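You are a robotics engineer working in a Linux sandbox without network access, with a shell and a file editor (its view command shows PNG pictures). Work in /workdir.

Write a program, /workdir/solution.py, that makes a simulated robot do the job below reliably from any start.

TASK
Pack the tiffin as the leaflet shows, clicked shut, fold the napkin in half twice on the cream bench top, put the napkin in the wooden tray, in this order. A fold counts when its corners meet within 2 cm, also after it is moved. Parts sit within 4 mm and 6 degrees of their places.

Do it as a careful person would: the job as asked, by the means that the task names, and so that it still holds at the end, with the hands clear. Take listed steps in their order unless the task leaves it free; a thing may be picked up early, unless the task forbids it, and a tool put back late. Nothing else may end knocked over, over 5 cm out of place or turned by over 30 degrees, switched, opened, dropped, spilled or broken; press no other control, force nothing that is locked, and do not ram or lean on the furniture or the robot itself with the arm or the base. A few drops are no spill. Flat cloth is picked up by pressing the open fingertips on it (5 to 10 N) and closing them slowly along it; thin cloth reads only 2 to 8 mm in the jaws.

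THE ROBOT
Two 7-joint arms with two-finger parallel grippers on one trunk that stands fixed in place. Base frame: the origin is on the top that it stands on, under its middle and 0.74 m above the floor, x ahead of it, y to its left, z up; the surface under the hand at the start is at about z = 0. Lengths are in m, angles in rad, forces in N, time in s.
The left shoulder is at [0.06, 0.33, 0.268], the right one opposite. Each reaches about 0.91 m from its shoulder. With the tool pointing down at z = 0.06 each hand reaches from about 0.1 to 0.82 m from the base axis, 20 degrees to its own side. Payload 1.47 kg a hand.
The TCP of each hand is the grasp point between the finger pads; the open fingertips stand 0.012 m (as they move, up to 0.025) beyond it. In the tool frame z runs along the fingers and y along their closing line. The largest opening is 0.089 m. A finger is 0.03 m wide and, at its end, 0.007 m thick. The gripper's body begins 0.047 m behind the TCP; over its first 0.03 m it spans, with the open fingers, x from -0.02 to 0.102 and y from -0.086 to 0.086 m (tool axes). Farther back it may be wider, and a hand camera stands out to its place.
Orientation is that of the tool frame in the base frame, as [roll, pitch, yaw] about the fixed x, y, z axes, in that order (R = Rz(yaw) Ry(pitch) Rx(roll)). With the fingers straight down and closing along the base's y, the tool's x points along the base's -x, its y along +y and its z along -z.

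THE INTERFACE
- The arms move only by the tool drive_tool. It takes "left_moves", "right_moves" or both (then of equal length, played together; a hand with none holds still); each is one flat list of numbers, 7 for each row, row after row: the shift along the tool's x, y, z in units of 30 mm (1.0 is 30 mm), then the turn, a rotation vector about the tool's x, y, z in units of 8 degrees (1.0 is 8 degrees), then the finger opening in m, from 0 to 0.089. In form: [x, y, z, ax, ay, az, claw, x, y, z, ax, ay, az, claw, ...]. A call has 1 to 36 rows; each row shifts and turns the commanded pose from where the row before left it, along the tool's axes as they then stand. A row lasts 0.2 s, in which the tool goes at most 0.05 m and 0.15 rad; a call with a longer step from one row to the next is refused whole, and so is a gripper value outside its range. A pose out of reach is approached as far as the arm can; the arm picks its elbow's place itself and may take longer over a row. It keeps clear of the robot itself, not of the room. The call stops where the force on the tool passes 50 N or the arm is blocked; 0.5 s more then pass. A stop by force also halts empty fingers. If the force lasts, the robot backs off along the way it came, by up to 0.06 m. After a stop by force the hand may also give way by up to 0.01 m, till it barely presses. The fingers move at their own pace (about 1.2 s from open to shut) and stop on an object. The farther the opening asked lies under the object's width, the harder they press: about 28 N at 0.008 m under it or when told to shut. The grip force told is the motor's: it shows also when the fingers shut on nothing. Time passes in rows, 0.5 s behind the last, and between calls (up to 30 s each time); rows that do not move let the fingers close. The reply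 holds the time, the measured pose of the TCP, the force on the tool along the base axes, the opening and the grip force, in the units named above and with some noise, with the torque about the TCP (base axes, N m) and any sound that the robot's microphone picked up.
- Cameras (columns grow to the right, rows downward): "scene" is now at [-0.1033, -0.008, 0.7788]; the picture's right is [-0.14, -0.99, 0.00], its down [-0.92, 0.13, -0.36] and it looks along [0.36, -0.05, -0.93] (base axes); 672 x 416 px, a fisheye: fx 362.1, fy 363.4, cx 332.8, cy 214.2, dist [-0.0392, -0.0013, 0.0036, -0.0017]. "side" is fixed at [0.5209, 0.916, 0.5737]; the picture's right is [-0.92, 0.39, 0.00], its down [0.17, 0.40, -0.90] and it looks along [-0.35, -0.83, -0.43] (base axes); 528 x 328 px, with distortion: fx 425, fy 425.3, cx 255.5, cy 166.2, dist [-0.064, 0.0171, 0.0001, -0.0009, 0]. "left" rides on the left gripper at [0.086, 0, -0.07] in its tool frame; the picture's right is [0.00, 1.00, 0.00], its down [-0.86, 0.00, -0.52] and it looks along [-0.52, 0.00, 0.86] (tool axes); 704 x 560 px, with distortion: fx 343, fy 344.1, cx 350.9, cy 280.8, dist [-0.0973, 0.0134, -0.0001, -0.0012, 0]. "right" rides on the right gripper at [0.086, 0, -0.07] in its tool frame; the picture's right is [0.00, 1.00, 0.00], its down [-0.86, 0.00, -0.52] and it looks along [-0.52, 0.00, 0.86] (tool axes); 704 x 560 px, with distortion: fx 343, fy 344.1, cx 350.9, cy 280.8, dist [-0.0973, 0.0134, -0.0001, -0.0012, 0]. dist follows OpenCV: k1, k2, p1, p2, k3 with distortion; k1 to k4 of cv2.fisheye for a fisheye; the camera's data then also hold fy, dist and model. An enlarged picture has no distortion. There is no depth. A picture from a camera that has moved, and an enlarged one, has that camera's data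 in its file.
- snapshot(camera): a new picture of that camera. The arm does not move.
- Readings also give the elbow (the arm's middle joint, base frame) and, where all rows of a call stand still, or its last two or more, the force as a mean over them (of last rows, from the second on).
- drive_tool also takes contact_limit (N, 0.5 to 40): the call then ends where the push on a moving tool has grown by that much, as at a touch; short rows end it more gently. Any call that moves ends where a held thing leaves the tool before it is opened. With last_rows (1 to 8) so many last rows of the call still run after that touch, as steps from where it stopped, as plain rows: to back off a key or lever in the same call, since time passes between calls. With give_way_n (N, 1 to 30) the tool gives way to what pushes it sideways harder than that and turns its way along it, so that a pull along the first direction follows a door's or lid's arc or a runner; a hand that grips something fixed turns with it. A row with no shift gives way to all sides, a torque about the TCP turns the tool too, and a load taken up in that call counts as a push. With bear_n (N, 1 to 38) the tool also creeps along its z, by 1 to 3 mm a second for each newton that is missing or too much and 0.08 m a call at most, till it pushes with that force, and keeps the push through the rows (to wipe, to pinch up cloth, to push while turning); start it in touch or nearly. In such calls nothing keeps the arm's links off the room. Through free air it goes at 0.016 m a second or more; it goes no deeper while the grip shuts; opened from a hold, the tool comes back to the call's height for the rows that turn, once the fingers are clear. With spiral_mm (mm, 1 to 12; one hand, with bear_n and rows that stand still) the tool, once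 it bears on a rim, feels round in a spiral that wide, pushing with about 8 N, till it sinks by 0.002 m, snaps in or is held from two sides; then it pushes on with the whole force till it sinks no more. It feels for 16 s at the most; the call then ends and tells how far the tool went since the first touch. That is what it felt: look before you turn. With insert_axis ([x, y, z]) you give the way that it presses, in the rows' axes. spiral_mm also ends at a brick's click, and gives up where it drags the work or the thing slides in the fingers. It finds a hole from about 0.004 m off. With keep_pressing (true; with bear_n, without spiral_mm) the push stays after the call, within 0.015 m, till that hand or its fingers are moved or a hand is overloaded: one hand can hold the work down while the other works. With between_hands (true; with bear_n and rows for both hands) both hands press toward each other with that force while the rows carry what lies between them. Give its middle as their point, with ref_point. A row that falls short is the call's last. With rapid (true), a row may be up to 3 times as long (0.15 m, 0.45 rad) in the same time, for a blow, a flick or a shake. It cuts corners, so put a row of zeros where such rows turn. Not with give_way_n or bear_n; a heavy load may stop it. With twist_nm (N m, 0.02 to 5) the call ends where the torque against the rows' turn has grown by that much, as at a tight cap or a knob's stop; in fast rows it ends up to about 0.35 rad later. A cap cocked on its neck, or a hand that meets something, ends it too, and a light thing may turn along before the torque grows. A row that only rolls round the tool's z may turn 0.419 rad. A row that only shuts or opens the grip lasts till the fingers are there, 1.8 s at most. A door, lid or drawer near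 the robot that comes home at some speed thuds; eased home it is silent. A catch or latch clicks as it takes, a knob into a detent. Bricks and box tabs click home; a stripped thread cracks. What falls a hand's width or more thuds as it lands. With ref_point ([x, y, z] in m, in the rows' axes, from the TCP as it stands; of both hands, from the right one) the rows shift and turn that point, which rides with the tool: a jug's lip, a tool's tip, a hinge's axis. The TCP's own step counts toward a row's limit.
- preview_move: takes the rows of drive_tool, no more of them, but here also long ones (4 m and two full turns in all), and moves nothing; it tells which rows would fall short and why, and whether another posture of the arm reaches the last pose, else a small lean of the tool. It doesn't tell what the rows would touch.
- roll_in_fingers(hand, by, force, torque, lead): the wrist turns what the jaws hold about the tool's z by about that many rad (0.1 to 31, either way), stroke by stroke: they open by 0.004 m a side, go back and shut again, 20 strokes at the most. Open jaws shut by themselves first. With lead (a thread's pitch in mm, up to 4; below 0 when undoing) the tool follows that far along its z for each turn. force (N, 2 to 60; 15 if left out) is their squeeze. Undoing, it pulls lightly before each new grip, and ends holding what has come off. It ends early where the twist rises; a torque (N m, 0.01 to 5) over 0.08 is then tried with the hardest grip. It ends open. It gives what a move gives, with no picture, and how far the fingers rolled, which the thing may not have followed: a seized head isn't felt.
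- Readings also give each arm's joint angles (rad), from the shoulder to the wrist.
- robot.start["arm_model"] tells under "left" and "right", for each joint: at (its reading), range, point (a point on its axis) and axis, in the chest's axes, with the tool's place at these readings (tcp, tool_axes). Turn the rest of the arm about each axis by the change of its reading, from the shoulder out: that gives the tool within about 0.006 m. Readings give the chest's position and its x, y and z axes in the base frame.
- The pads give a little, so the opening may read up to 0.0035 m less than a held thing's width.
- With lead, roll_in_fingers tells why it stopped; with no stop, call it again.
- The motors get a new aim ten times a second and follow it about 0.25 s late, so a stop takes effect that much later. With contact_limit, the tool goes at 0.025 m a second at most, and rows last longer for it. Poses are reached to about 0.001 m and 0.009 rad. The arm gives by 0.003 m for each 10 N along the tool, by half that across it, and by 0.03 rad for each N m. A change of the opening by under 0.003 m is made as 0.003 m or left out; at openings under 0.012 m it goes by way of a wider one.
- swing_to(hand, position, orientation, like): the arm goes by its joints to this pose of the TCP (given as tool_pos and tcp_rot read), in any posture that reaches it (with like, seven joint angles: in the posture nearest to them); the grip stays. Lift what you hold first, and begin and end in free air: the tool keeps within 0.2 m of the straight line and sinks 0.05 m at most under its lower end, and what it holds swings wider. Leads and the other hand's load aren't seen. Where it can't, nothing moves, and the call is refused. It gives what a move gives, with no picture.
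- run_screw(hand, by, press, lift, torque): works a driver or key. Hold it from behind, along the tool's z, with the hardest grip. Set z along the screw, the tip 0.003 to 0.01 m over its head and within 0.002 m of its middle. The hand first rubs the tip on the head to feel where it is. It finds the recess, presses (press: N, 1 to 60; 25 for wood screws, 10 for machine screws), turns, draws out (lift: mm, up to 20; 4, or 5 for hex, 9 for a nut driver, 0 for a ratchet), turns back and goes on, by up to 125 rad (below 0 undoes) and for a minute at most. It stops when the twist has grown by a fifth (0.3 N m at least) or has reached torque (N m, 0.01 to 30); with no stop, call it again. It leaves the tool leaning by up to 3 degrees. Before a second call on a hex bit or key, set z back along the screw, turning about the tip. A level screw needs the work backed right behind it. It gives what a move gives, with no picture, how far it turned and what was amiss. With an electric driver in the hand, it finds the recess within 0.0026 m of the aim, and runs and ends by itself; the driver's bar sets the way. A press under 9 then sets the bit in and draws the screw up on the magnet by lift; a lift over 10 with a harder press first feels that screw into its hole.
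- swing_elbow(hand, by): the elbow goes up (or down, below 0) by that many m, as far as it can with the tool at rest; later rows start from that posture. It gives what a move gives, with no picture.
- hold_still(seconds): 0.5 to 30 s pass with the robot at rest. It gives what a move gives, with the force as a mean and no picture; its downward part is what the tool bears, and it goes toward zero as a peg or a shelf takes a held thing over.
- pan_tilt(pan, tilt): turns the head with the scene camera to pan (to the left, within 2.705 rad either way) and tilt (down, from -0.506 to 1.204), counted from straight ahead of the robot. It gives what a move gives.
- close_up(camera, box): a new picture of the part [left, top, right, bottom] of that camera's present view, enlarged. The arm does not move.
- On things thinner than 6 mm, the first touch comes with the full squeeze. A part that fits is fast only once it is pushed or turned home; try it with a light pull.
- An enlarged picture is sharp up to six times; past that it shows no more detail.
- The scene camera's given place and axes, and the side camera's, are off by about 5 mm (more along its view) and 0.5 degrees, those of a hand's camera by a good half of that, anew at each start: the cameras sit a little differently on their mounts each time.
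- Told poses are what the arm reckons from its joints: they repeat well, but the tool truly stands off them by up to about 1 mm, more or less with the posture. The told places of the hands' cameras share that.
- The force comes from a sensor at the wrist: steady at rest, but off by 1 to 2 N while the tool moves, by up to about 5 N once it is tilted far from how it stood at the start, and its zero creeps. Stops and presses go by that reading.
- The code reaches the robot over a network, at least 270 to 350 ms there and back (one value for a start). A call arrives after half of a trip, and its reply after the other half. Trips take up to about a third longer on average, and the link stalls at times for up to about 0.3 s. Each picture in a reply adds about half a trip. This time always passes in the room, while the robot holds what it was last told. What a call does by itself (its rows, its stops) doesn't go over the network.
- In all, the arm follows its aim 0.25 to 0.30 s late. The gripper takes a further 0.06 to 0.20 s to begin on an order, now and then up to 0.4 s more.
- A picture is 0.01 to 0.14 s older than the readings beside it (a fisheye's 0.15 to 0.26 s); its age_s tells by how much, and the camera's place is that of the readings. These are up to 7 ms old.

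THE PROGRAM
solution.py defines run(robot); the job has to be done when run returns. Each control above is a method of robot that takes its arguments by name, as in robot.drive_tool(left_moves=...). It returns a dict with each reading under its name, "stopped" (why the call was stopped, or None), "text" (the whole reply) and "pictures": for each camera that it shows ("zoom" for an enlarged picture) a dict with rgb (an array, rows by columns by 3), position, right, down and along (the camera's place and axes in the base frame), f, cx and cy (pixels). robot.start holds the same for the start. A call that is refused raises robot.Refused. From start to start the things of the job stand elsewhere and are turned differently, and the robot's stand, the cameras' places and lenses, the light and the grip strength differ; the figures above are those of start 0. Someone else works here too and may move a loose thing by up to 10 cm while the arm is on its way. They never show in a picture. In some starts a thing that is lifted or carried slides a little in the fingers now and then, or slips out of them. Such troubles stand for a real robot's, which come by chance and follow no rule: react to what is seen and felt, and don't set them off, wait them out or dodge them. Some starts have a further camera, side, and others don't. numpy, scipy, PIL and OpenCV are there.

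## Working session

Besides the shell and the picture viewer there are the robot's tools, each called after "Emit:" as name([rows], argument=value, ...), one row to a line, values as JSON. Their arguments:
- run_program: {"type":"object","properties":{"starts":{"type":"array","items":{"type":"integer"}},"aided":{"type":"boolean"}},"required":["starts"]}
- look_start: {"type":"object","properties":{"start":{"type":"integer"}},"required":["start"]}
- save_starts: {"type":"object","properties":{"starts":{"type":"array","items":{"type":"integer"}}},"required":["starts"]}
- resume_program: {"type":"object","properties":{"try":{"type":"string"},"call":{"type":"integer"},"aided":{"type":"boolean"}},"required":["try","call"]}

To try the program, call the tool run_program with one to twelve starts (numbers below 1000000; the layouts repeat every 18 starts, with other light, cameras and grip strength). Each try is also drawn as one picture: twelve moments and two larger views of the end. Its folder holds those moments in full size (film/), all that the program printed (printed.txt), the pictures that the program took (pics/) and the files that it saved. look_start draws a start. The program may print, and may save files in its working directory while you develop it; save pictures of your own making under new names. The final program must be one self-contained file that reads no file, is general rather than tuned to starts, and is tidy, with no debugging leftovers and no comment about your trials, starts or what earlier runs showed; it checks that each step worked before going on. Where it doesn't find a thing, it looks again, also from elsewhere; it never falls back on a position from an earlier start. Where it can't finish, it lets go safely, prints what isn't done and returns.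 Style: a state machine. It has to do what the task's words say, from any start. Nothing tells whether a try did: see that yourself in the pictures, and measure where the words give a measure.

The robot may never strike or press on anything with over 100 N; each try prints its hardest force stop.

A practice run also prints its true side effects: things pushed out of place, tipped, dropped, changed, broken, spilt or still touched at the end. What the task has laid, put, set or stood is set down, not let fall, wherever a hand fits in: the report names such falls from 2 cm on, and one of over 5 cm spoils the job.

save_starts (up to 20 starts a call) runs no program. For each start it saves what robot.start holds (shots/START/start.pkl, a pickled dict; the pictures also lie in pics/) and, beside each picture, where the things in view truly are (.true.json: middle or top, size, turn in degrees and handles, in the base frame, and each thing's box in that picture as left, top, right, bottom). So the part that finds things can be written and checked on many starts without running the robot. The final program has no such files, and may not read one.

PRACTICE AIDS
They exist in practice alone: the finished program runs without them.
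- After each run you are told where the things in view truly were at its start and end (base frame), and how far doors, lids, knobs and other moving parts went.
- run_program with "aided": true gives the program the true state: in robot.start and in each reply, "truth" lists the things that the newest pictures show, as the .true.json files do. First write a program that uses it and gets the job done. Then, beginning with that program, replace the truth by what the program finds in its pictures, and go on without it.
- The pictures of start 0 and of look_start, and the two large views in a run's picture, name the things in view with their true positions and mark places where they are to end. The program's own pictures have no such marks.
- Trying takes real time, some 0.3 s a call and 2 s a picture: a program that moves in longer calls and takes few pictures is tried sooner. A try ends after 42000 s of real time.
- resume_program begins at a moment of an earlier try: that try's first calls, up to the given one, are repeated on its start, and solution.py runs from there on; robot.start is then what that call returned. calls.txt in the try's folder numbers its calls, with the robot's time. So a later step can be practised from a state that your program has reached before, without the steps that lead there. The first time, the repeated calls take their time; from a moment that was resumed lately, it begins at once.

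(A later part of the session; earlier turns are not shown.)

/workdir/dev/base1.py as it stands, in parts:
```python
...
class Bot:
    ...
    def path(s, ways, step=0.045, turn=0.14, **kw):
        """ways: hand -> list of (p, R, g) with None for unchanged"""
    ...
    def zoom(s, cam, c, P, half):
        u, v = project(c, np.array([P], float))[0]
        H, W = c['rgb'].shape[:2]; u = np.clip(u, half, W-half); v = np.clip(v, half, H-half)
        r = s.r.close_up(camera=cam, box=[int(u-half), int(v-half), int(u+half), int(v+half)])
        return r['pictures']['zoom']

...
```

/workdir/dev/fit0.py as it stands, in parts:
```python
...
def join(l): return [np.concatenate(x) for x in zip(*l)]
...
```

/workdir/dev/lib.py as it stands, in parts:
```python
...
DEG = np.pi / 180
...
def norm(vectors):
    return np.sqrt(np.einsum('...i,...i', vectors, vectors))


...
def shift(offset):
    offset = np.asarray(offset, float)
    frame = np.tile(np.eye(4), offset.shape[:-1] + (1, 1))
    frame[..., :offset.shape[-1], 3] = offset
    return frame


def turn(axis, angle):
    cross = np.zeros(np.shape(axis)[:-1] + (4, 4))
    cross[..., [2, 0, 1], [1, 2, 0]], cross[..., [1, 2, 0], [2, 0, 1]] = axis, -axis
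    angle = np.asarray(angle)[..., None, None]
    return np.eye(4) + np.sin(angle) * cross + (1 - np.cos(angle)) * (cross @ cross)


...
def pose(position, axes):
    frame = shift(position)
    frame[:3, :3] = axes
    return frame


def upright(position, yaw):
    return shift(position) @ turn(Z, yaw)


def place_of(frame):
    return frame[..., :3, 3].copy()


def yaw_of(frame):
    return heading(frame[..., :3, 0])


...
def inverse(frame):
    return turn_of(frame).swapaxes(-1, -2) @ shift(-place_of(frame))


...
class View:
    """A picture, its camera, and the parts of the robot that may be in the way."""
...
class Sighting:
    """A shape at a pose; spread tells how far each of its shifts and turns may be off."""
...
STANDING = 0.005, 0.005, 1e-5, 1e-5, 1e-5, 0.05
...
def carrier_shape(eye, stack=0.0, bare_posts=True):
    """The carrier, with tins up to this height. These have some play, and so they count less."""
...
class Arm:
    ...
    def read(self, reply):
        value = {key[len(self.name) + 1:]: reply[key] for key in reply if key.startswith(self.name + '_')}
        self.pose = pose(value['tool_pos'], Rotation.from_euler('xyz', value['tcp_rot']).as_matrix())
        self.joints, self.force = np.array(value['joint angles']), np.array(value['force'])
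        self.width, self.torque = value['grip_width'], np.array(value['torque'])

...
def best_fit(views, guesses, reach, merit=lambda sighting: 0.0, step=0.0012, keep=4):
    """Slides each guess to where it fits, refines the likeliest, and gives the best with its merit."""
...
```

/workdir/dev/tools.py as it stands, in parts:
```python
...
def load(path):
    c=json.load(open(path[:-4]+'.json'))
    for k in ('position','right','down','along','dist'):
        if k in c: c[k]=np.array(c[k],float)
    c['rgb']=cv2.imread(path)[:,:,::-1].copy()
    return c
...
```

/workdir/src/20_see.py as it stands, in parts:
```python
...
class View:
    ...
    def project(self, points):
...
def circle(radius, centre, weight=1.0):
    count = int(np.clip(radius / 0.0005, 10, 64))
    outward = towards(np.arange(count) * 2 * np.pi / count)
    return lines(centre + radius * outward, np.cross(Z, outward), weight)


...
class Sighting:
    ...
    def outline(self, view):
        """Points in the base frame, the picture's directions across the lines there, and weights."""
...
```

View /workdir/v/a.png

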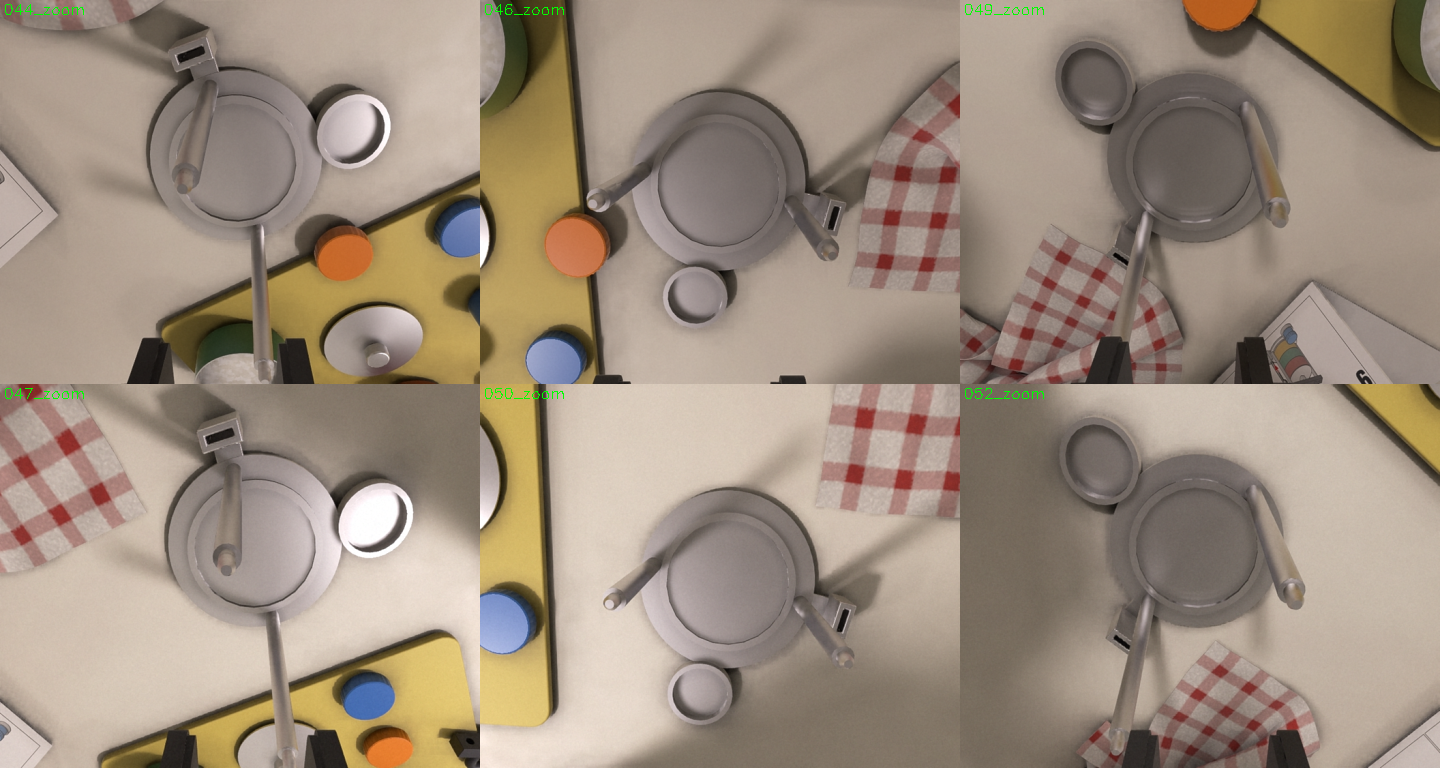

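```bash
cd /workdir; sed -n '/^def find_carrier/,$p' src/40_find.py; sed -n '/def draw_out/,/^    def [a-z_]*(self/p' src/55_pack.py | head -40; cat src/35_eyes.py; sed -n '/^def best_fit/,/^def /p' src/20_see.py; sed -n '/^class View/,/def project/p' src/20_see.py; cat runs/097_start17/pics/046_zoom.json | tr -d ' \n' | cut -c1-600
```

```text
def find_carrier(views, room, shape, stack, low, high):
    rings = (stack, [TIN_RADIUS]) if stack else (0.006, [0.058, 0.045, 0.0405])
    middles = distinct([middle for view in views for middle in find_circles(view, low, high, *rings, 25)
                        if room.free_top(middle, ['carrier', 'board'][:1 + bool(stack)]) > 0.02])
    guesses = [Sighting(shape, upright(room.on_ground(middle), yaw), STANDING)
               for middle, yaw in product(middles[:12], np.arange(0, 360, 10) * DEG)]
    return best_fit(views, guesses, 0.006, step=0.002)
    def draw_out(self, cloth):
        """Takes the empty carrier by a post and draws it out from under the cloth, no farther than needed."""
        mover, start = self.mover, self.scout.carrier
        x, y, yaw = choices(np.arange(0.27, 0.39, 0.01), np.arange(0, 0.1, 0.01), np.arange(-60, 61, 15) * DEG)
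        sites = upright(vector(x, start[1, 3] + y), yaw_of(start) + yaw)
        points = apply(sites, FOOTPRINT)
        room = np.minimum(self.room.free_top(points, ['carrier']), cloth.query(points[..., :2])[0] - 0.006).min(1)
        merits = 5 * np.minimum(room, 0.016) - apart(sites, start) - 0.04 * abs(yaw)
        site, post, side = choices(np.argsort(-merits)[:20], (0, 1), np.array([90, -90, 60, -60, 120, -120]) * DEG)
        grasps = by_tips(shift(POSTS[post] + (POST_SHOULDER - 0.03) * Z) @ pointing(side), 2 * POST_RADIUS)
        way = [raised(start @ grasps, 0.07), start @ grasps, sites[site] @ grasps, raised(sites[site] @ grasps, 0.07)]
        choice = mover.choose([way], 0.04, merits[site] + 0.02 * abs(np.sin(side)), ['carrier'])
        if not choice:
            raise Setback('the hands find no way to move the carrier')
        arm, best, posture = choice
        above, pick, put, _ = (frames[best] for frames in way)
        self.note('draw', arm.name, mm(place_of(sites[site[best]] - start)), round(yaw[site[best]] / DEG), mm(room[site[best]]))
        mover.rest(mover.other(arm))
        mover.travel(arm, above, posture)
        mover.grip(arm, 0.04)
        if not self.scout.check_carrier(arm) or mover.feel(arm, pick, 5, 0.005):
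            raise Setback('the carrier is no longer where it was')
        mover.grip(arm, 0)
        self.note('grip', arm.width)
        if arm.width > POST_RADIUS:
            mover.go(arm, raised(pick, 0.002), raised(put, 0.002), put, step=0.008)
            self.scout.record_carrier(sites[site[best]])
        mover.grip(arm, 0.03)
        mover.lift(arm, 0.07)

    def park(self):

def bench_colour(view):
    """The colour of the brighter, nearly colourless half of the picture."""
    colours = view.rgb[::4, ::4].reshape(-1, 3).astype(float)
    colours = colours[colours.min(1) > 0.6 * colours.max(1)]
    return np.median(colours[colours.sum(1) >= np.median(colours.sum(1))], axis=0)


class Eyes:
    """Takes pictures, and knows how each camera sits on its mount and tints what it sees."""

    def __init__(self, mover):
        self.mover = mover
        self.mounts = {name: np.zeros(6) for name in ('left', 'right', 'scene')}
        self.whites = {}
        self.plain = {name: self.view(name, mover.robot.start['pictures'][name]) for name in ('left', 'right')}

    def carrier(self, camera):
        return {'left': self.mover.left.pose, 'right': self.mover.right.pose, 'scene': np.eye(4)}[camera]

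    def view(self, camera, picture):
        arms = self.mover.left, self.mover.right
        cover = [MAST[:3]] + [arm.body()[:-len(arm.load) or None] for arm in arms]
        load = np.vstack([moved_balls(arm.pose, arm.load) for arm in arms])
        view = View(picture, self.carrier(camera), self.mounts[camera], np.vstack(cover), load)
        view.white = self.whites.setdefault(camera, bench_colour(view))
        return view

    def look(self, camera):
        self.plain[camera] = self.view(camera, self.mover.call('snapshot', camera=camera)['pictures'][camera])
        return self.plain[camera]

    def close_up(self, camera, point, radius):
        """An enlarged picture of the ball around this point."""
        plain = self.plain[camera]
        point = apply(plain.carrier @ inverse(self.carrier(camera)), point)
        size = np.array(plain.rgb.shape[1::-1])
        half = np.clip(radius * plain.scale(point), 45, size.min() / 2 - 1)
        middle = np.clip(plain.project(point), half, size - half)
        box = [int(value) for value in (*(middle - half), *(middle + half))]
        return self.view(camera, self.mover.call('close_up', camera=camera, box=box)['pictures']['zoom'])

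    def aim(self, arm, point, distance=0.3, lean=10 * DEG, yaw=None):
        """Brings the hand's camera over the point, and the other arm out of the way."""
        self.mover.rest(self.mover.other(arm))
        yaw = yaw_of(arm.pose) if yaw is None else yaw
        farther, aside = choices((0, 0.06, 0.12), np.arange(-180, 180, 20) * DEG)
        goals = viewing(point, yaw + aside, distance + farther, lean)
        gaps, postures = self.mover.plan(arm, [goals], arm.opening)
        ranked = np.argsort(0.01 * abs(aside) + 0.2 * farther - np.minimum(gaps, 0.02))
        for best in ranked[gaps[ranked] > 0][:12:3]:
            with suppress(Setback):
                return self.mover.travel(arm, goals[best], postures[best])
        raise Setback('the camera cannot get there')

    def look_at(self, arm, point, radius, *manner, **more):
        self.aim(arm, point, *manner, **more)
        return self.close_up(arm.name, point, radius)
class View:
    """A picture, its camera, and the parts of the robot that may be in the way."""

    def __init__(self, picture, carrier, mount, cover, load):
        self.picture, self.rgb = picture, np.asarray(picture['rgb'], np.uint8)
        axes = np.array([picture[key] for key in ('right', 'down', 'along')]).T
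        self.carrier, self.told = carrier, inverse(carrier) @ pose(picture['position'], axes)
        self.remount(mount)
        self.cover, self.load = cover[norm(cover[:, :3] - self.eye) > cover[:, 3] + 0.012], load
        self.tones = cv2.GaussianBlur(np.log(self.rgb.astype(np.float32) + 20), (0, 0), 0.9)
        self.grain = 0.003 + 3 * np.median(norm(self.tones[1:, :] - self.tones[:-1, :]))
        self.edges = edge_field(self.tones, self.grain)

    def remount(self, mount):
        """Shifts and turns the camera on its carrier."""
        self.camera = self.carrier @ nudged(self.told, mount)
        self.eye = place_of(self.camera)

    def project(self, points):
{"position":[0.3788,0.3084,0.3764],"right":[-0.0005,-1.0,0.0002],"down":[-0.9334,0.0005,0.3588],"along":[-0.3589,0.0,-0.9334],"f":791.8,"cx":354.6,"cy":476.4,"age_s":0.042}
```

```bash
cd /workdir; grep -n "def best_fit" -A22 src/*.py | cut -d- -f3-; grep -n "^STANDING" src/*.py; grep -n "def on_ground" -A8 src/30_move.py; cat dev/tools.py | head -30
```

```text
src/40_find.py:9:def best_fit(views, guesses, reach, merit=lambda sighting: 0.0, step=0.0012, keep=4):
    """Slides each guess to where it fits, refines the likeliest, and gives the best with its merit."""
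    merits = np.array([guess.scan(views, reach, step) + merit(guess) for guess in guesses])
    likely = [guesses[i] for i in np.argsort(-merits)[:keep]]
    for guess in likely:
        fit(views, [guess], 2.5 * step)
    return max(((guess, guess.score(views) + merit(guess)) for guess in likely), key=lambda found: found[1],
               default=(None, 0.0))


def colour_map(view, name, low, high, height, pitch):
    """A grid, and on it 1 where the picture has this colour, 0 where not and 0.4 where it shows nothing."""
    grid = level_grid(low, high, height, pitch)
    image, seen = view.flattened(grid)
    return np.where(seen, has_colour(image, view.white, name), 0.4), grid


def colour_share(views, frame, patches):
    """The share of a thing's patches, given in its own frame for each eye, that shows the right colour."""
    shares = []
    for view in views:
        for points, colour in patches(apply(inverse(frame), view.eye)):
            points = apply(frame, points)
src/25_shapes.py:15:STANDING = 0.005, 0.005, 1e-5, 1e-5, 1e-5, 0.05
136:    def on_ground(self, point):
137-        """The point set down on the board or on the bench."""
138-        on_board = self.board is not None and (abs(local(self.board, point)[:2]) < BOARD_HALF).all()
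139-        return vector(point[0], point[1], BOARD_TOP * on_board)
140-
141-    def free_top(self, points, ignore=()):
142-        """How far points on the bench lie from everything that stands on it."""
143-        gaps = [self.gaps(points * [1, 1, 0], ignore)]
144-        for name, frame, half in (('tray', self.tray, (TRAY_HALF, TRAY_HALF)), ('board', self.board, BOARD_HALF)):
import pickle, json, glob, cv2, numpy as np, sys, os
sys.path.insert(0,'/workdir/dev')
from base1 import project
def load(path):
    c=json.load(open(path[:-4]+'.json'))
    for k in ('position','right','down','along','dist'):
        if k in c: c[k]=np.array(c[k],float)
    c['rgb']=cv2.imread(path)[:,:,::-1].copy()
    return c
def start(s): return pickle.load(open(f'/workdir/shots/{s}/start.pkl','rb'))
def truth(s):
    th={}
    for f in glob.glob(f'/workdir/shots/{s}/pics/*.true.json'):
        for t in json.load(open(f))['things']: th[t['name']]=t
    return th
def top(c, x0,x1,y0,y1,z=0,res=0.001):
    X,Y=np.meshgrid(np.arange(x1,x0,-res),np.arange(y1,y0,-res),indexing='ij')
    uv=project(c,np.stack([X,Y,X*0+z],-1)).astype(np.float32)
    return cv2.remap(c['rgb'],uv[...,0],uv[...,1],cv2.INTER_LINEAR)
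def grid(ims,cols,out='/workdir/v/a.png'):
    H=max(i.shape[0] for i in ims); W=max(i.shape[1] for i in ims)
    ims=[cv2.copyMakeBorder(i,0,H-i.shape[0],0,W-i.shape[1],0) for i in ims]
    while len(ims)%cols: ims.append(np.zeros_like(ims[0]))
    cv2.imwrite(out,np.vstack([np.hstack(ims[r:r+cols]) for r in range(0,len(ims),cols)])[:,:,::-1])
```

```bash
cd /workdir; cat > dev/t50.py <<'EOF'
import sys; sys.path.insert(0,'dev')
from lib import *
from tools import load
import glob
np.set_printoptions(precision=3,suppress=True)
mm=lambda x:np.round(np.array(x)*1000,1)
own=pose([0.086,0,-0.07],np.array([[0,1,0],[-0.857,0,-0.515],[-0.515,0,0.857]]).T)
def view(path):
    c=load(path); cam=pose(c['position'],np.array([c[k] for k in ('right','down','along')]).T); tool=cam@inverse(own)
    return View(c,tool,np.zeros(6),np.zeros((0,4)),np.zeros((0,4)))
shape=lambda eye:carrier_shape(eye,0.0,True)
for run,(x,y,yaw) in (('097_start17',(0.309,0.302,-102)),('097_start5',(0.241,0.217,-104))):
    true=upright((x,y,0),yaw*DEG)@shift([-0.011,0.022,0]); paths=sorted(glob.glob(f'runs/{run}/pics/*zoom.png'))[-5:]
    for p in paths:
        v=view(p); out=[]
        for d in (0,3,6,-3,-6):
            s,m=best_fit([v],[Sighting(shape,true@turn(Z,d*DEG),STANDING)],0.016); e=inverse(true)@s.pose; out.append(f'{m:.2f} {mm(place_of(e)[:2])} {yaw_of(e)/DEG:.1f}')
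        print(run[-7:],p[-12:-9],' | '.join(out))
EOF
python3 dev/t50.py
```

```text
start17 038 0.67 [-2.9 -2.7] -0.4 | 0.52 [-3.  -2.6] 2.8 | 0.50 [-3.  -2.7] 6.6 | 0.61 [-2.9 -2.6] -1.3 | 0.42 [-2.4  1. ] -5.2
start17 040 0.67 [-4.2 -2.5] -0.5 | 0.52 [ 0.  -2.3] 2.1 | 0.44 [-5.7  2.4] 5.4 | 0.59 [-1.1  1.2] -2.9 | 0.52 [-3.8  1.7] -5.1
start17 044 0.72 [4.1 2.3] -0.3 | 0.44 [4.7 5.8] 3.7 | 0.41 [3.6 7.3] 5.2 | 0.43 [6.8 2.2] -2.2 | 0.39 [7.6 4.6] -5.1
start17 046 0.68 [-3.1  2.2] -0.3 | 0.49 [-3.1  2.2] 2.5 | 0.39 [-4.1  7.1] 6.1 | 0.55 [-3.2  2.4] -1.4 | 0.39 [-3.   5.9] -5.2
start17 049 0.64 [ 0.7 -4.8] -0.3 | 0.50 [ 0.4 -4.6] 2.7 | 0.33 [-4.6 -2.4] 5.6 | 0.47 [ 0.5 -4.6] -2.4 | 0.42 [ 0.7 -4.8] -5.0
_start5 036 0.41 [0.4 2.9] -0.0 | 0.38 [-0.7  7.8] 2.7 | 0.36 [-0.9  8.3] 5.8 | 0.39 [2.1 5.8] -2.5 | 0.38 [2.9 7.3] -5.1
_start5 041 0.49 [2.2 4.7] 1.4 | 0.48 [2.2 5. ] 1.8 | 0.45 [2.3 5.6] 3.0 | 0.42 [1.  5.4] -2.7 | 0.39 [-0.2  4.5] -4.5
_start5 047 0.53 [ 1.8 -5.3] -0.3 | 0.41 [ 2.1 -2.4] 3.2 | 0.38 [ 1.8 -0.3] 5.5 | 0.38 [ 4.7 -4.5] -2.1 | 0.35 [ 5.4 -1.3] -5.8
_start5 050 0.48 [5.2 1.2] -0.6 | 0.38 [3.2 3.7] 2.9 | 0.39 [2.9 5.9] 5.4 | 0.43 [5.3 2.8] -2.3 | 0.38 [7.9 3.7] -5.8
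_start5 052 0.48 [-3.3  0.2] -0.2 | 0.36 [-8.1 -0.2] 3.4 | 0.35 [-8.9  2.3] 6.1 | 0.41 [-3.3  2.1] -2.5 | 0.35 [-1.7  5.6] -5.5
```

```bash
cd /workdir; grep -n "def edge_field" -A12 src/20_see.py | cut -d- -f2-; cat > dev/t51.py <<'EOF'
exec(open('dev/t50.py').read().split("for run,")[0])
import re
for s in (1,2,3,4,5,6,7,8,10,12,15,17):
    ps=sorted(glob.glob(f'runs/097_start{s}/pics/*zoom.png')); g=[view(p).grain for p in ps[1:9]]; print(s,np.array(g))
true=upright((0.241,0.217,0),-104*DEG)@shift([-0.011,0.022,0]); v=view('runs/097_start5/pics/050_zoom.png')
s,m=best_fit([v],[Sighting(shape,true,STANDING)],0.016); pts=v.project(s.outline(v)[0]); im=v.rgb[...,::-1].copy()
for p in pts: cv2.circle(im,tuple(np.round(p).astype(int)),1,(0,255,0),-1)
e=(np.clip(norm(v.edges),0,1)*255).astype(np.uint8); cv2.imwrite('v/a.png',np.hstack([im,cv2.cvtColor(e,cv2.COLOR_GRAY2BGR)]))
EOF
python3 dev/t51.py
```

```text
77:def edge_field(tones, grain):
    """Cosine and sine of twice each pixel's edge direction, fading where the edge is within the grain."""
    dx, dy = (cv2.Sobel(tones, cv2.CV_32F, *order) / 8 for order in ((1, 0), (0, 1)))
    xx, yy, xy = (dx * dx).sum(2), (dy * dy).sum(2), (dx * dy).sum(2)
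    return np.dstack([xx - yy, 2 * xy]) / (xx + yy + np.float32(grain) ** 2)[..., None]


def level_grid(low, high, height, pitch):
    x, y = np.meshgrid(np.arange(low[0], high[0], pitch), np.arange(low[1], high[1], pitch))
    return np.dstack([x, y, np.full_like(x, height)])


def peaks(scores, count, spacing):
1 [0.02  0.028 0.023 0.02  0.018 0.02  0.016 0.016]
2 [0.025 0.045 0.031 0.032 0.026 0.044 0.027 0.027]
3 [0.017 0.033 0.024 0.027 0.018 0.033 0.02  0.019]
4 [0.017 0.028 0.02  0.033 0.021 0.028 0.022 0.018]
5 [0.022 0.027 0.025 0.035 0.023 0.027 0.024 0.022]
6 [0.014 0.037 0.035 0.02  0.026 0.014 0.036 0.018]
7 [0.02  0.037 0.022 0.026 0.022 0.036 0.024 0.022]
8 [0.016 0.035 0.019 0.016 0.016 0.021 0.018 0.019]
10 [0.022 0.031 0.025 0.028 0.023 0.03  0.027 0.024]
12 [0.035 0.04  0.042 0.042 0.034 0.037 0.028 0.024]
15 [0.016 0.034 0.02  0.031 0.018 0.035 0.017 0.017]
17 [0.018 0.036 0.026 0.035 0.02  0.027 0.02  0.021]
```

View /workdir/v/a.png

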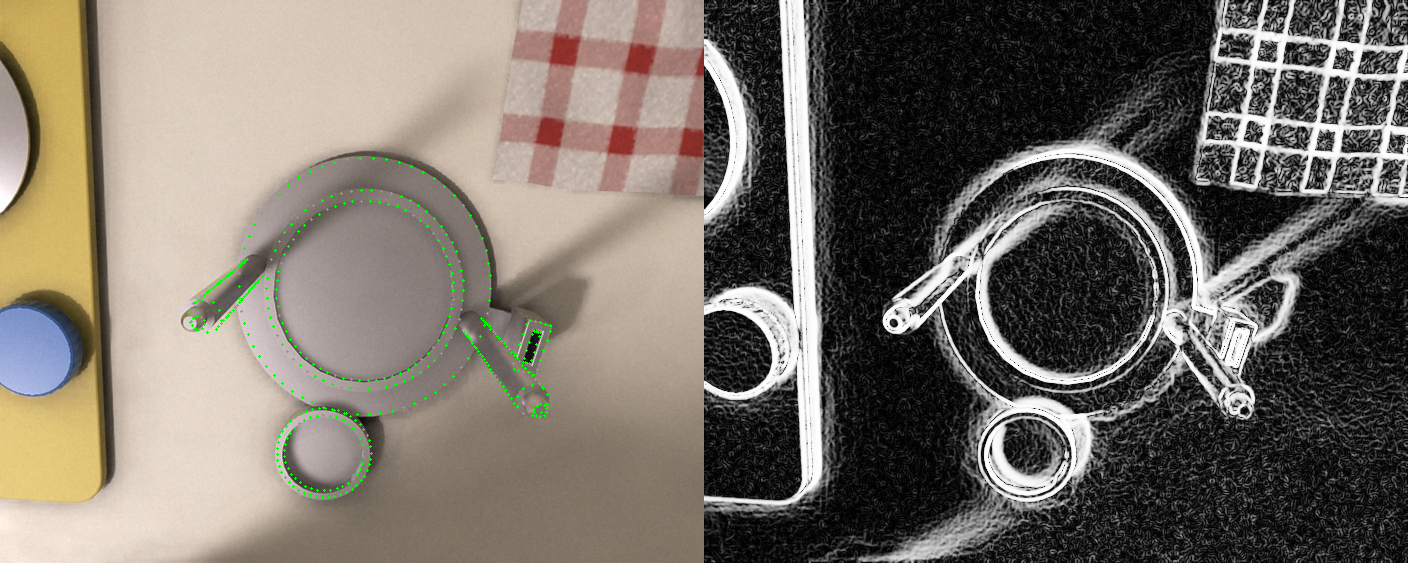

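```bash
cd /workdir; sed -n '/^class Mover/,$p' src/30_move.py
```

```text
class Mover:
    """Plans and makes the moves of both arms."""

    def __init__(self, robot):
        self.robot = robot
        self.arms = self.left, self.right = Arm('left', robot.start), Arm('right', robot.start)
        self.room = Room()
        self.resting = {arm: self.plan(arm, [REST[arm.name]], OPEN, partner=NOBODY)[1][0] for arm in self.arms}
        self.room.right = min(self.room.right, self.right.body()[:, 1].min() - 0.08)
        self.heard = ''

    def call(self, control, **arguments):
        try:
            reply = getattr(self.robot, control)(**arguments)
        except self.robot.Refused as refusal:
            raise Setback(f'{control} was refused: {refusal}') from None
        for arm in self.arms:
            if arm.name + '_tool_pos' in reply:
                arm.read(reply)
        self.heard += ' '.join(line for line in reply['text'].splitlines() if line.startswith('heard'))
        return reply

    def other(self, arm):
        return self.right if arm is self.left else self.left

    def gap(self, arm, joints, width, ignore, partner):
        """The least clearance of the arm in these postures; its hand may come closer than its links."""
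        column, upper, fore, knuckles, hand = arm.balls(joints, width)
        links, wide = joined(upper, fore), joined(knuckles, hand)
        return np.min([self.room.gap(hand, ignore), self.room.gap(links) - 0.01,
                       ball_gap(wide, joined(column, upper)) - 0.02, ball_gap(wide, MAST) - 0.012,
                       ball_gap(links, MAST) - 0.015, ball_gap(fore, column) + 0.01,
                       ball_gap(joined(column, links, wide), partner) - 0.02], axis=0)

    def trace(self, arm, way, width, ignore=(), partner=None, posture=None):
        """Follows a way whose poses are rows of choices. Gives each choice's clearance and joint angles."""
        way = np.array([goals if goals.ndim == 3 else goals[None] for goals in way])
        partner = self.other(arm).body() if partner is None else partner
        partner = np.broadcast_to(partner, way.shape[:2] + partner.shape[-2:])
        best, traces = np.full(way.shape[1], -1.0), np.zeros(way.shape[:2] + (7,))
        cramped = (norm(apply(way, -0.2 * Z)[..., :2] - arm.shoulder[:2]) < 0.25).any(0)
        for swing, twist in POSTURES[:5 if posture is None else 1]:
            gaps, joints = np.where((best < 0.015) & (cramped | (not twist)), 1.0, -1.0), np.zeros_like(traces)
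            joints[-1] = arm.seeds(way[0], swing, twist) if posture is None else posture
            for i, goals in enumerate(way):
                live = gaps > np.maximum(best, 0)
                if not live.any():
                    break
                joints[i, live], reached = arm.solve(goals[live], joints[i - 1, live])
                found = np.where(reached, self.gap(arm, joints[i, live], width, ignore, partner[i, live]), -1)
                gaps[live] = np.minimum(gaps[live], found)
            better = gaps > np.where(best > 0, best + 0.003 + 0.005 * abs(twist), 0)
            best[better], traces[:, better] = gaps[better], joints[:, better]
        return best, traces

    def plan(self, arm, way, width, ignore=(), partner=None, posture=None):
        """For each choice of way: its clearance, below 0 where there is none, and the posture to begin in."""
        gaps, traces = self.trace(arm, in_pieces([way], 0.08, 0.5)[0], width, ignore, partner, posture)
        return gaps, traces[0]

    def plan_both(self, ways, width, ignore=()):
        """The same for both arms moving side by side."""
        left_way, right_way = map(np.array, in_pieces(ways, 0.1, 0.6))
        gaps, left = self.trace(self.left, left_way, width, ignore, NOBODY)
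        live, right = gaps > 0, np.zeros_like(left)
        both, right[:, live] = self.trace(self.right, right_way[:, live], width, ignore,
                                          self.left.body(left[:, live], width))
        gaps[live] = np.minimum(gaps[live], both)
        return gaps, np.stack([left[0], right[0]], 1)

    def choose(self, ways, width, merits, ignore=(), clearance=0.0):
        """The arm that can go all these ways while the other rests, its best choice and the posture to begin in."""
        plans = [[self.plan(arm, way, width, ignore, other.body(self.resting[other], OPEN)) for way in ways]
                 for arm, other in zip(self.arms, self.arms[::-1])]
        gaps = np.array([np.min([gaps for gaps, _ in some], axis=0) for some in plans]) - clearance
        if not (gaps > 0).any():
            return None
        strain = np.array([sum(abs(postures[:, 4]) for _, postures in some) for some in plans])
        merits = merits + np.minimum(gaps, 0.015) - 0.003 * strain + [[0.05], [0]]
        which, best = divmod(np.where(gaps > 0, merits, -np.inf).argmax(), gaps.shape[1])
        return self.arms[which], best, plans[which][0][1][best]

    def rows(self, rows, **options):
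        """Plays rows of (pose, opening) for one arm or both. Tells whether a touch ended them."""
        moves = as_moves(rows)
        stopped = None
        for first in range(0, len(next(iter(moves.values()))), 36):
            part = {key: some[first:first + 36].ravel().tolist() for key, some in moves.items()}
            stopped = self.call('drive_tool', **part, **options)['stopped']
            for arm, some in rows.items():
                arm.aim, arm.opening = some[:first + 36][-1]
            if stopped:
                break
        missed = any(apart(arm.pose, arm.aim) > 0.014 + 0.0005 * norm(arm.force) for arm in rows)
        for arm in rows:
            if stopped or 'bear_n' in options or apart(arm.pose, arm.aim) > 0.003 + 0.001 * norm(arm.force):
                arm.aim = shift(-0.0003 * arm.force) @ arm.pose
        return self.judge(stopped, missed and 'bear_n' not in options, options)

    @staticmethod
    def judge(stopped, missed, options=()):
        if stopped and 'left the tool' in stopped:
            raise Slipped('it slipped out of the fingers')
        if stopped and ('spiral_mm' in options or 'contact_limit' in options and 'force' in stopped):
            return True
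        if stopped or missed:
            raise FellShort(f'a move fell short ({stopped or "out of reach"})')
        return False

    def drive(self, ways, step=0.035, **options):
        """Moves one arm or both in straight lines through their goals, side by side."""
        fine = in_pieces([[arm.aim, *way] for arm, way in ways.items()], step, 0.12)
        return self.rows({arm: [(goal, arm.opening) for goal in way[1:]] for arm, way in zip(ways, fine)}, **options)

    def go(self, arm, *goals, **options):
        return self.drive({arm: goals}, **options)

    def lift(self, arm, height, **options):
        return self.go(arm, raised(arm.aim, height), **options)

    def feel(self, arm, goal, force=4, step=0.002):
        """Creeps to the goal. Tells whether the hand touched something on the way."""
        return self.go(arm, goal, step=step, contact_limit=force)

    def push(self, arm):
        """Pushes straight down, ever harder till something clicks, and eases off. Tells whether it clicked."""
        self.heard, start = '', arm.pose
        inward = unit((arm.shoulder - place_of(start)) * [1, 1, 0])
        for wanted in (6, 13, 20, 27, 33, 38, 42, 44, 44):
            more = wanted - arm.force[2]
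            step = (arm.force * GIVE + place_of(start) - place_of(arm.pose)) * [1, 1, 0] + more * (SPRAWL * inward - GIVE * Z)
            self.rows({arm: [(shift(step) @ arm.aim, arm.opening)] * 2})
            self.note('push', wanted, np.round(arm.force, 1), np.round(1000 * (place_of(arm.pose) - place_of(start)), 1), self.heard)
            if self.heard or arm.pose[2, 3] < start[2, 3] - 0.012:
                break
        with suppress(Slipped):
            self.rows({arm: [(blend(arm.aim, start, share), arm.opening) for share in (0.3, 0.6, 1, 1)]})
        return bool(self.heard)

    def line_up(self, arm, goal):
        """Takes out what the tool still stands aside of the goal."""
        for _ in range(3):
            aside = (place_of(goal) - place_of(arm.pose))[:2]
            if norm(aside) > 0.0006:
                self.rows({arm: [(shift(0.8 * aside) @ arm.aim, arm.opening)] * 3})

    def grip(self, arm, opening):
        if opening != arm.opening:
            self.rows({arm: [(arm.aim, opening)] * 2})

    def swing(self, arm, goal, joints, splits=2):
        """Moves by the joints, in halves if the whole is refused. Tells whether the robot agreed to it."""
        angles = Rotation.from_matrix(goal[:3, :3]).as_euler('xyz')
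        try:
            reply = self.call('swing_to', hand=arm.name, position=goal[:3, 3].tolist(),
                              orientation=angles.tolist(), like=joints.tolist())
        except Setback:
            half = (arm.joints + joints) / 2
            return splits > 0 and all(self.swing(arm, *stop, splits - 1)
                                      for stop in ((arm.chain(half)[0], half), (goal, joints)))
        missed = apart(arm.pose, goal) > 0.01
        arm.aim = arm.pose if missed or reply['stopped'] else goal
        self.judge(reply['stopped'], missed)
        return True

    def swing_stops(self, arm, first, last, margin, ignore):
        """The postures that split a swing into pieces that keep near their lines; None if it isn't clear."""
        count = int(abs(last - first).max() / 0.07) + 3
        way = np.linspace(first, last, count)
        gaps, ramp = self.gap(arm, way, arm.opening, ignore, self.other(arm).body()), 0.002 * np.arange(count) - 0.004
        ends = np.minimum(gaps[[0, -1]], 0)
        if (gaps < np.minimum(np.minimum(ends[0] + ramp, ends[1] + ramp[::-1]), margin))[1:-1].any():
            return None
        tools = place_of(arm.chain(way)[0])
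        bulge = norm(np.cross(tools - tools[0], unit(tools[-1] - tools[0]))).max()
        sag = min(tools[0, 2], tools[-1, 2]) - tools[:, 2].min()
        return list(np.linspace(first, last, int(max(bulge / 0.12, sag / 0.03)) + 2)[1:])

    def routes(self, arm, goal, joints, ignore, ceiling):
        """Clear ways to the goal, the plainest first: how far to rise, the postures to swing to, how far to sink."""
        heights, partner = np.array([0, 0.05, 0.1, 0.16, 0.24]), self.other(arm).body()
        ends = []
        for frame, posture in ((arm.pose, arm.joints), (goal, joints)):
            postures, reached = arm.solve(raised(frame, heights), np.tile(posture, (5, 1)))
            clear = reached & (self.gap(arm, postures, arm.opening, ignore, partner) > -0.005)
            clear = (clear & (frame[2, 3] + heights < ceiling)) | (heights == 0)
            ends.append(list(zip(heights, postures[np.logical_and.accumulate(clear)])))
        pairs = sorted(product(*ends), key=lambda pair: pair[0][0] + pair[1][0])
        detours = np.random.default_rng(0).normal(size=(40, 7)) * np.linspace(0.15, 0.7, 40)[:, None]
        for margin, asides in ((0.02, [None]), (0.01, [None]), (0.01, detours), (0.002, [None])):
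            for aside, ((rise, first), (drop, last)) in product(asides, pairs[::1 if len(asides) == 1 else 4]):
                vias = [] if aside is None else [np.clip((first + last) / 2 + aside, *arm.limits.T)]
                legs = [self.swing_stops(arm, a, b, margin, ignore) for a, b in zip([first] + vias, vias + [last])]
                if None not in legs:
                    yield rise, sum(legs, []), drop

    def travel(self, arm, goal, joints=None, ignore=()):
        """Swings to the goal through free air, by another way where one is refused."""
        if joints is None:
            (gap,), (joints,) = self.plan(arm, [goal], arm.opening, ignore)
            if gap <= 0:
                raise Setback('a pose is out of reach')
        ceiling = max(arm.pose[2, 3], goal[2, 3]) + 0.25
        for tried in range(6):
            route = next(islice(self.routes(arm, goal, joints, ignore, ceiling), tried * tried, None), None)
            if route is None:
                break
            rise, postures, drop = route
            goals = [arm.chain(posture)[0] for posture in postures[:-1]] + [raised(goal, drop)]
            with suppress(FellShort):
                if rise:
                    self.lift(arm, rise)
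                if all(self.swing(arm, *stop) for stop in zip(goals, postures)):
                    return self.go(arm, goal) if drop else None
        if self.plan(arm, [arm.aim, goal], arm.opening, ignore, posture=arm.joints)[0][0] <= 0:
            raise Setback('there is no clear way for the arm')
        return self.go(arm, goal)

    def rest(self, arm):
        if apart(arm.pose, REST[arm.name]) > 0.01:
            self.travel(arm, REST[arm.name], self.resting[arm])


def viewing(point, yaw, distance, lean):
    """The tool pose whose camera stands on the yaw side of the point and looks at it, leaning so far."""
    eye = upright(point, yaw) @ shift(vector(distance * np.sin(lean), 0, distance * np.cos(lean)))
    return eye @ pointing(0, CAMERA_PITCH - lean - 13 * DEG) @ shift(-CAMERA)
```

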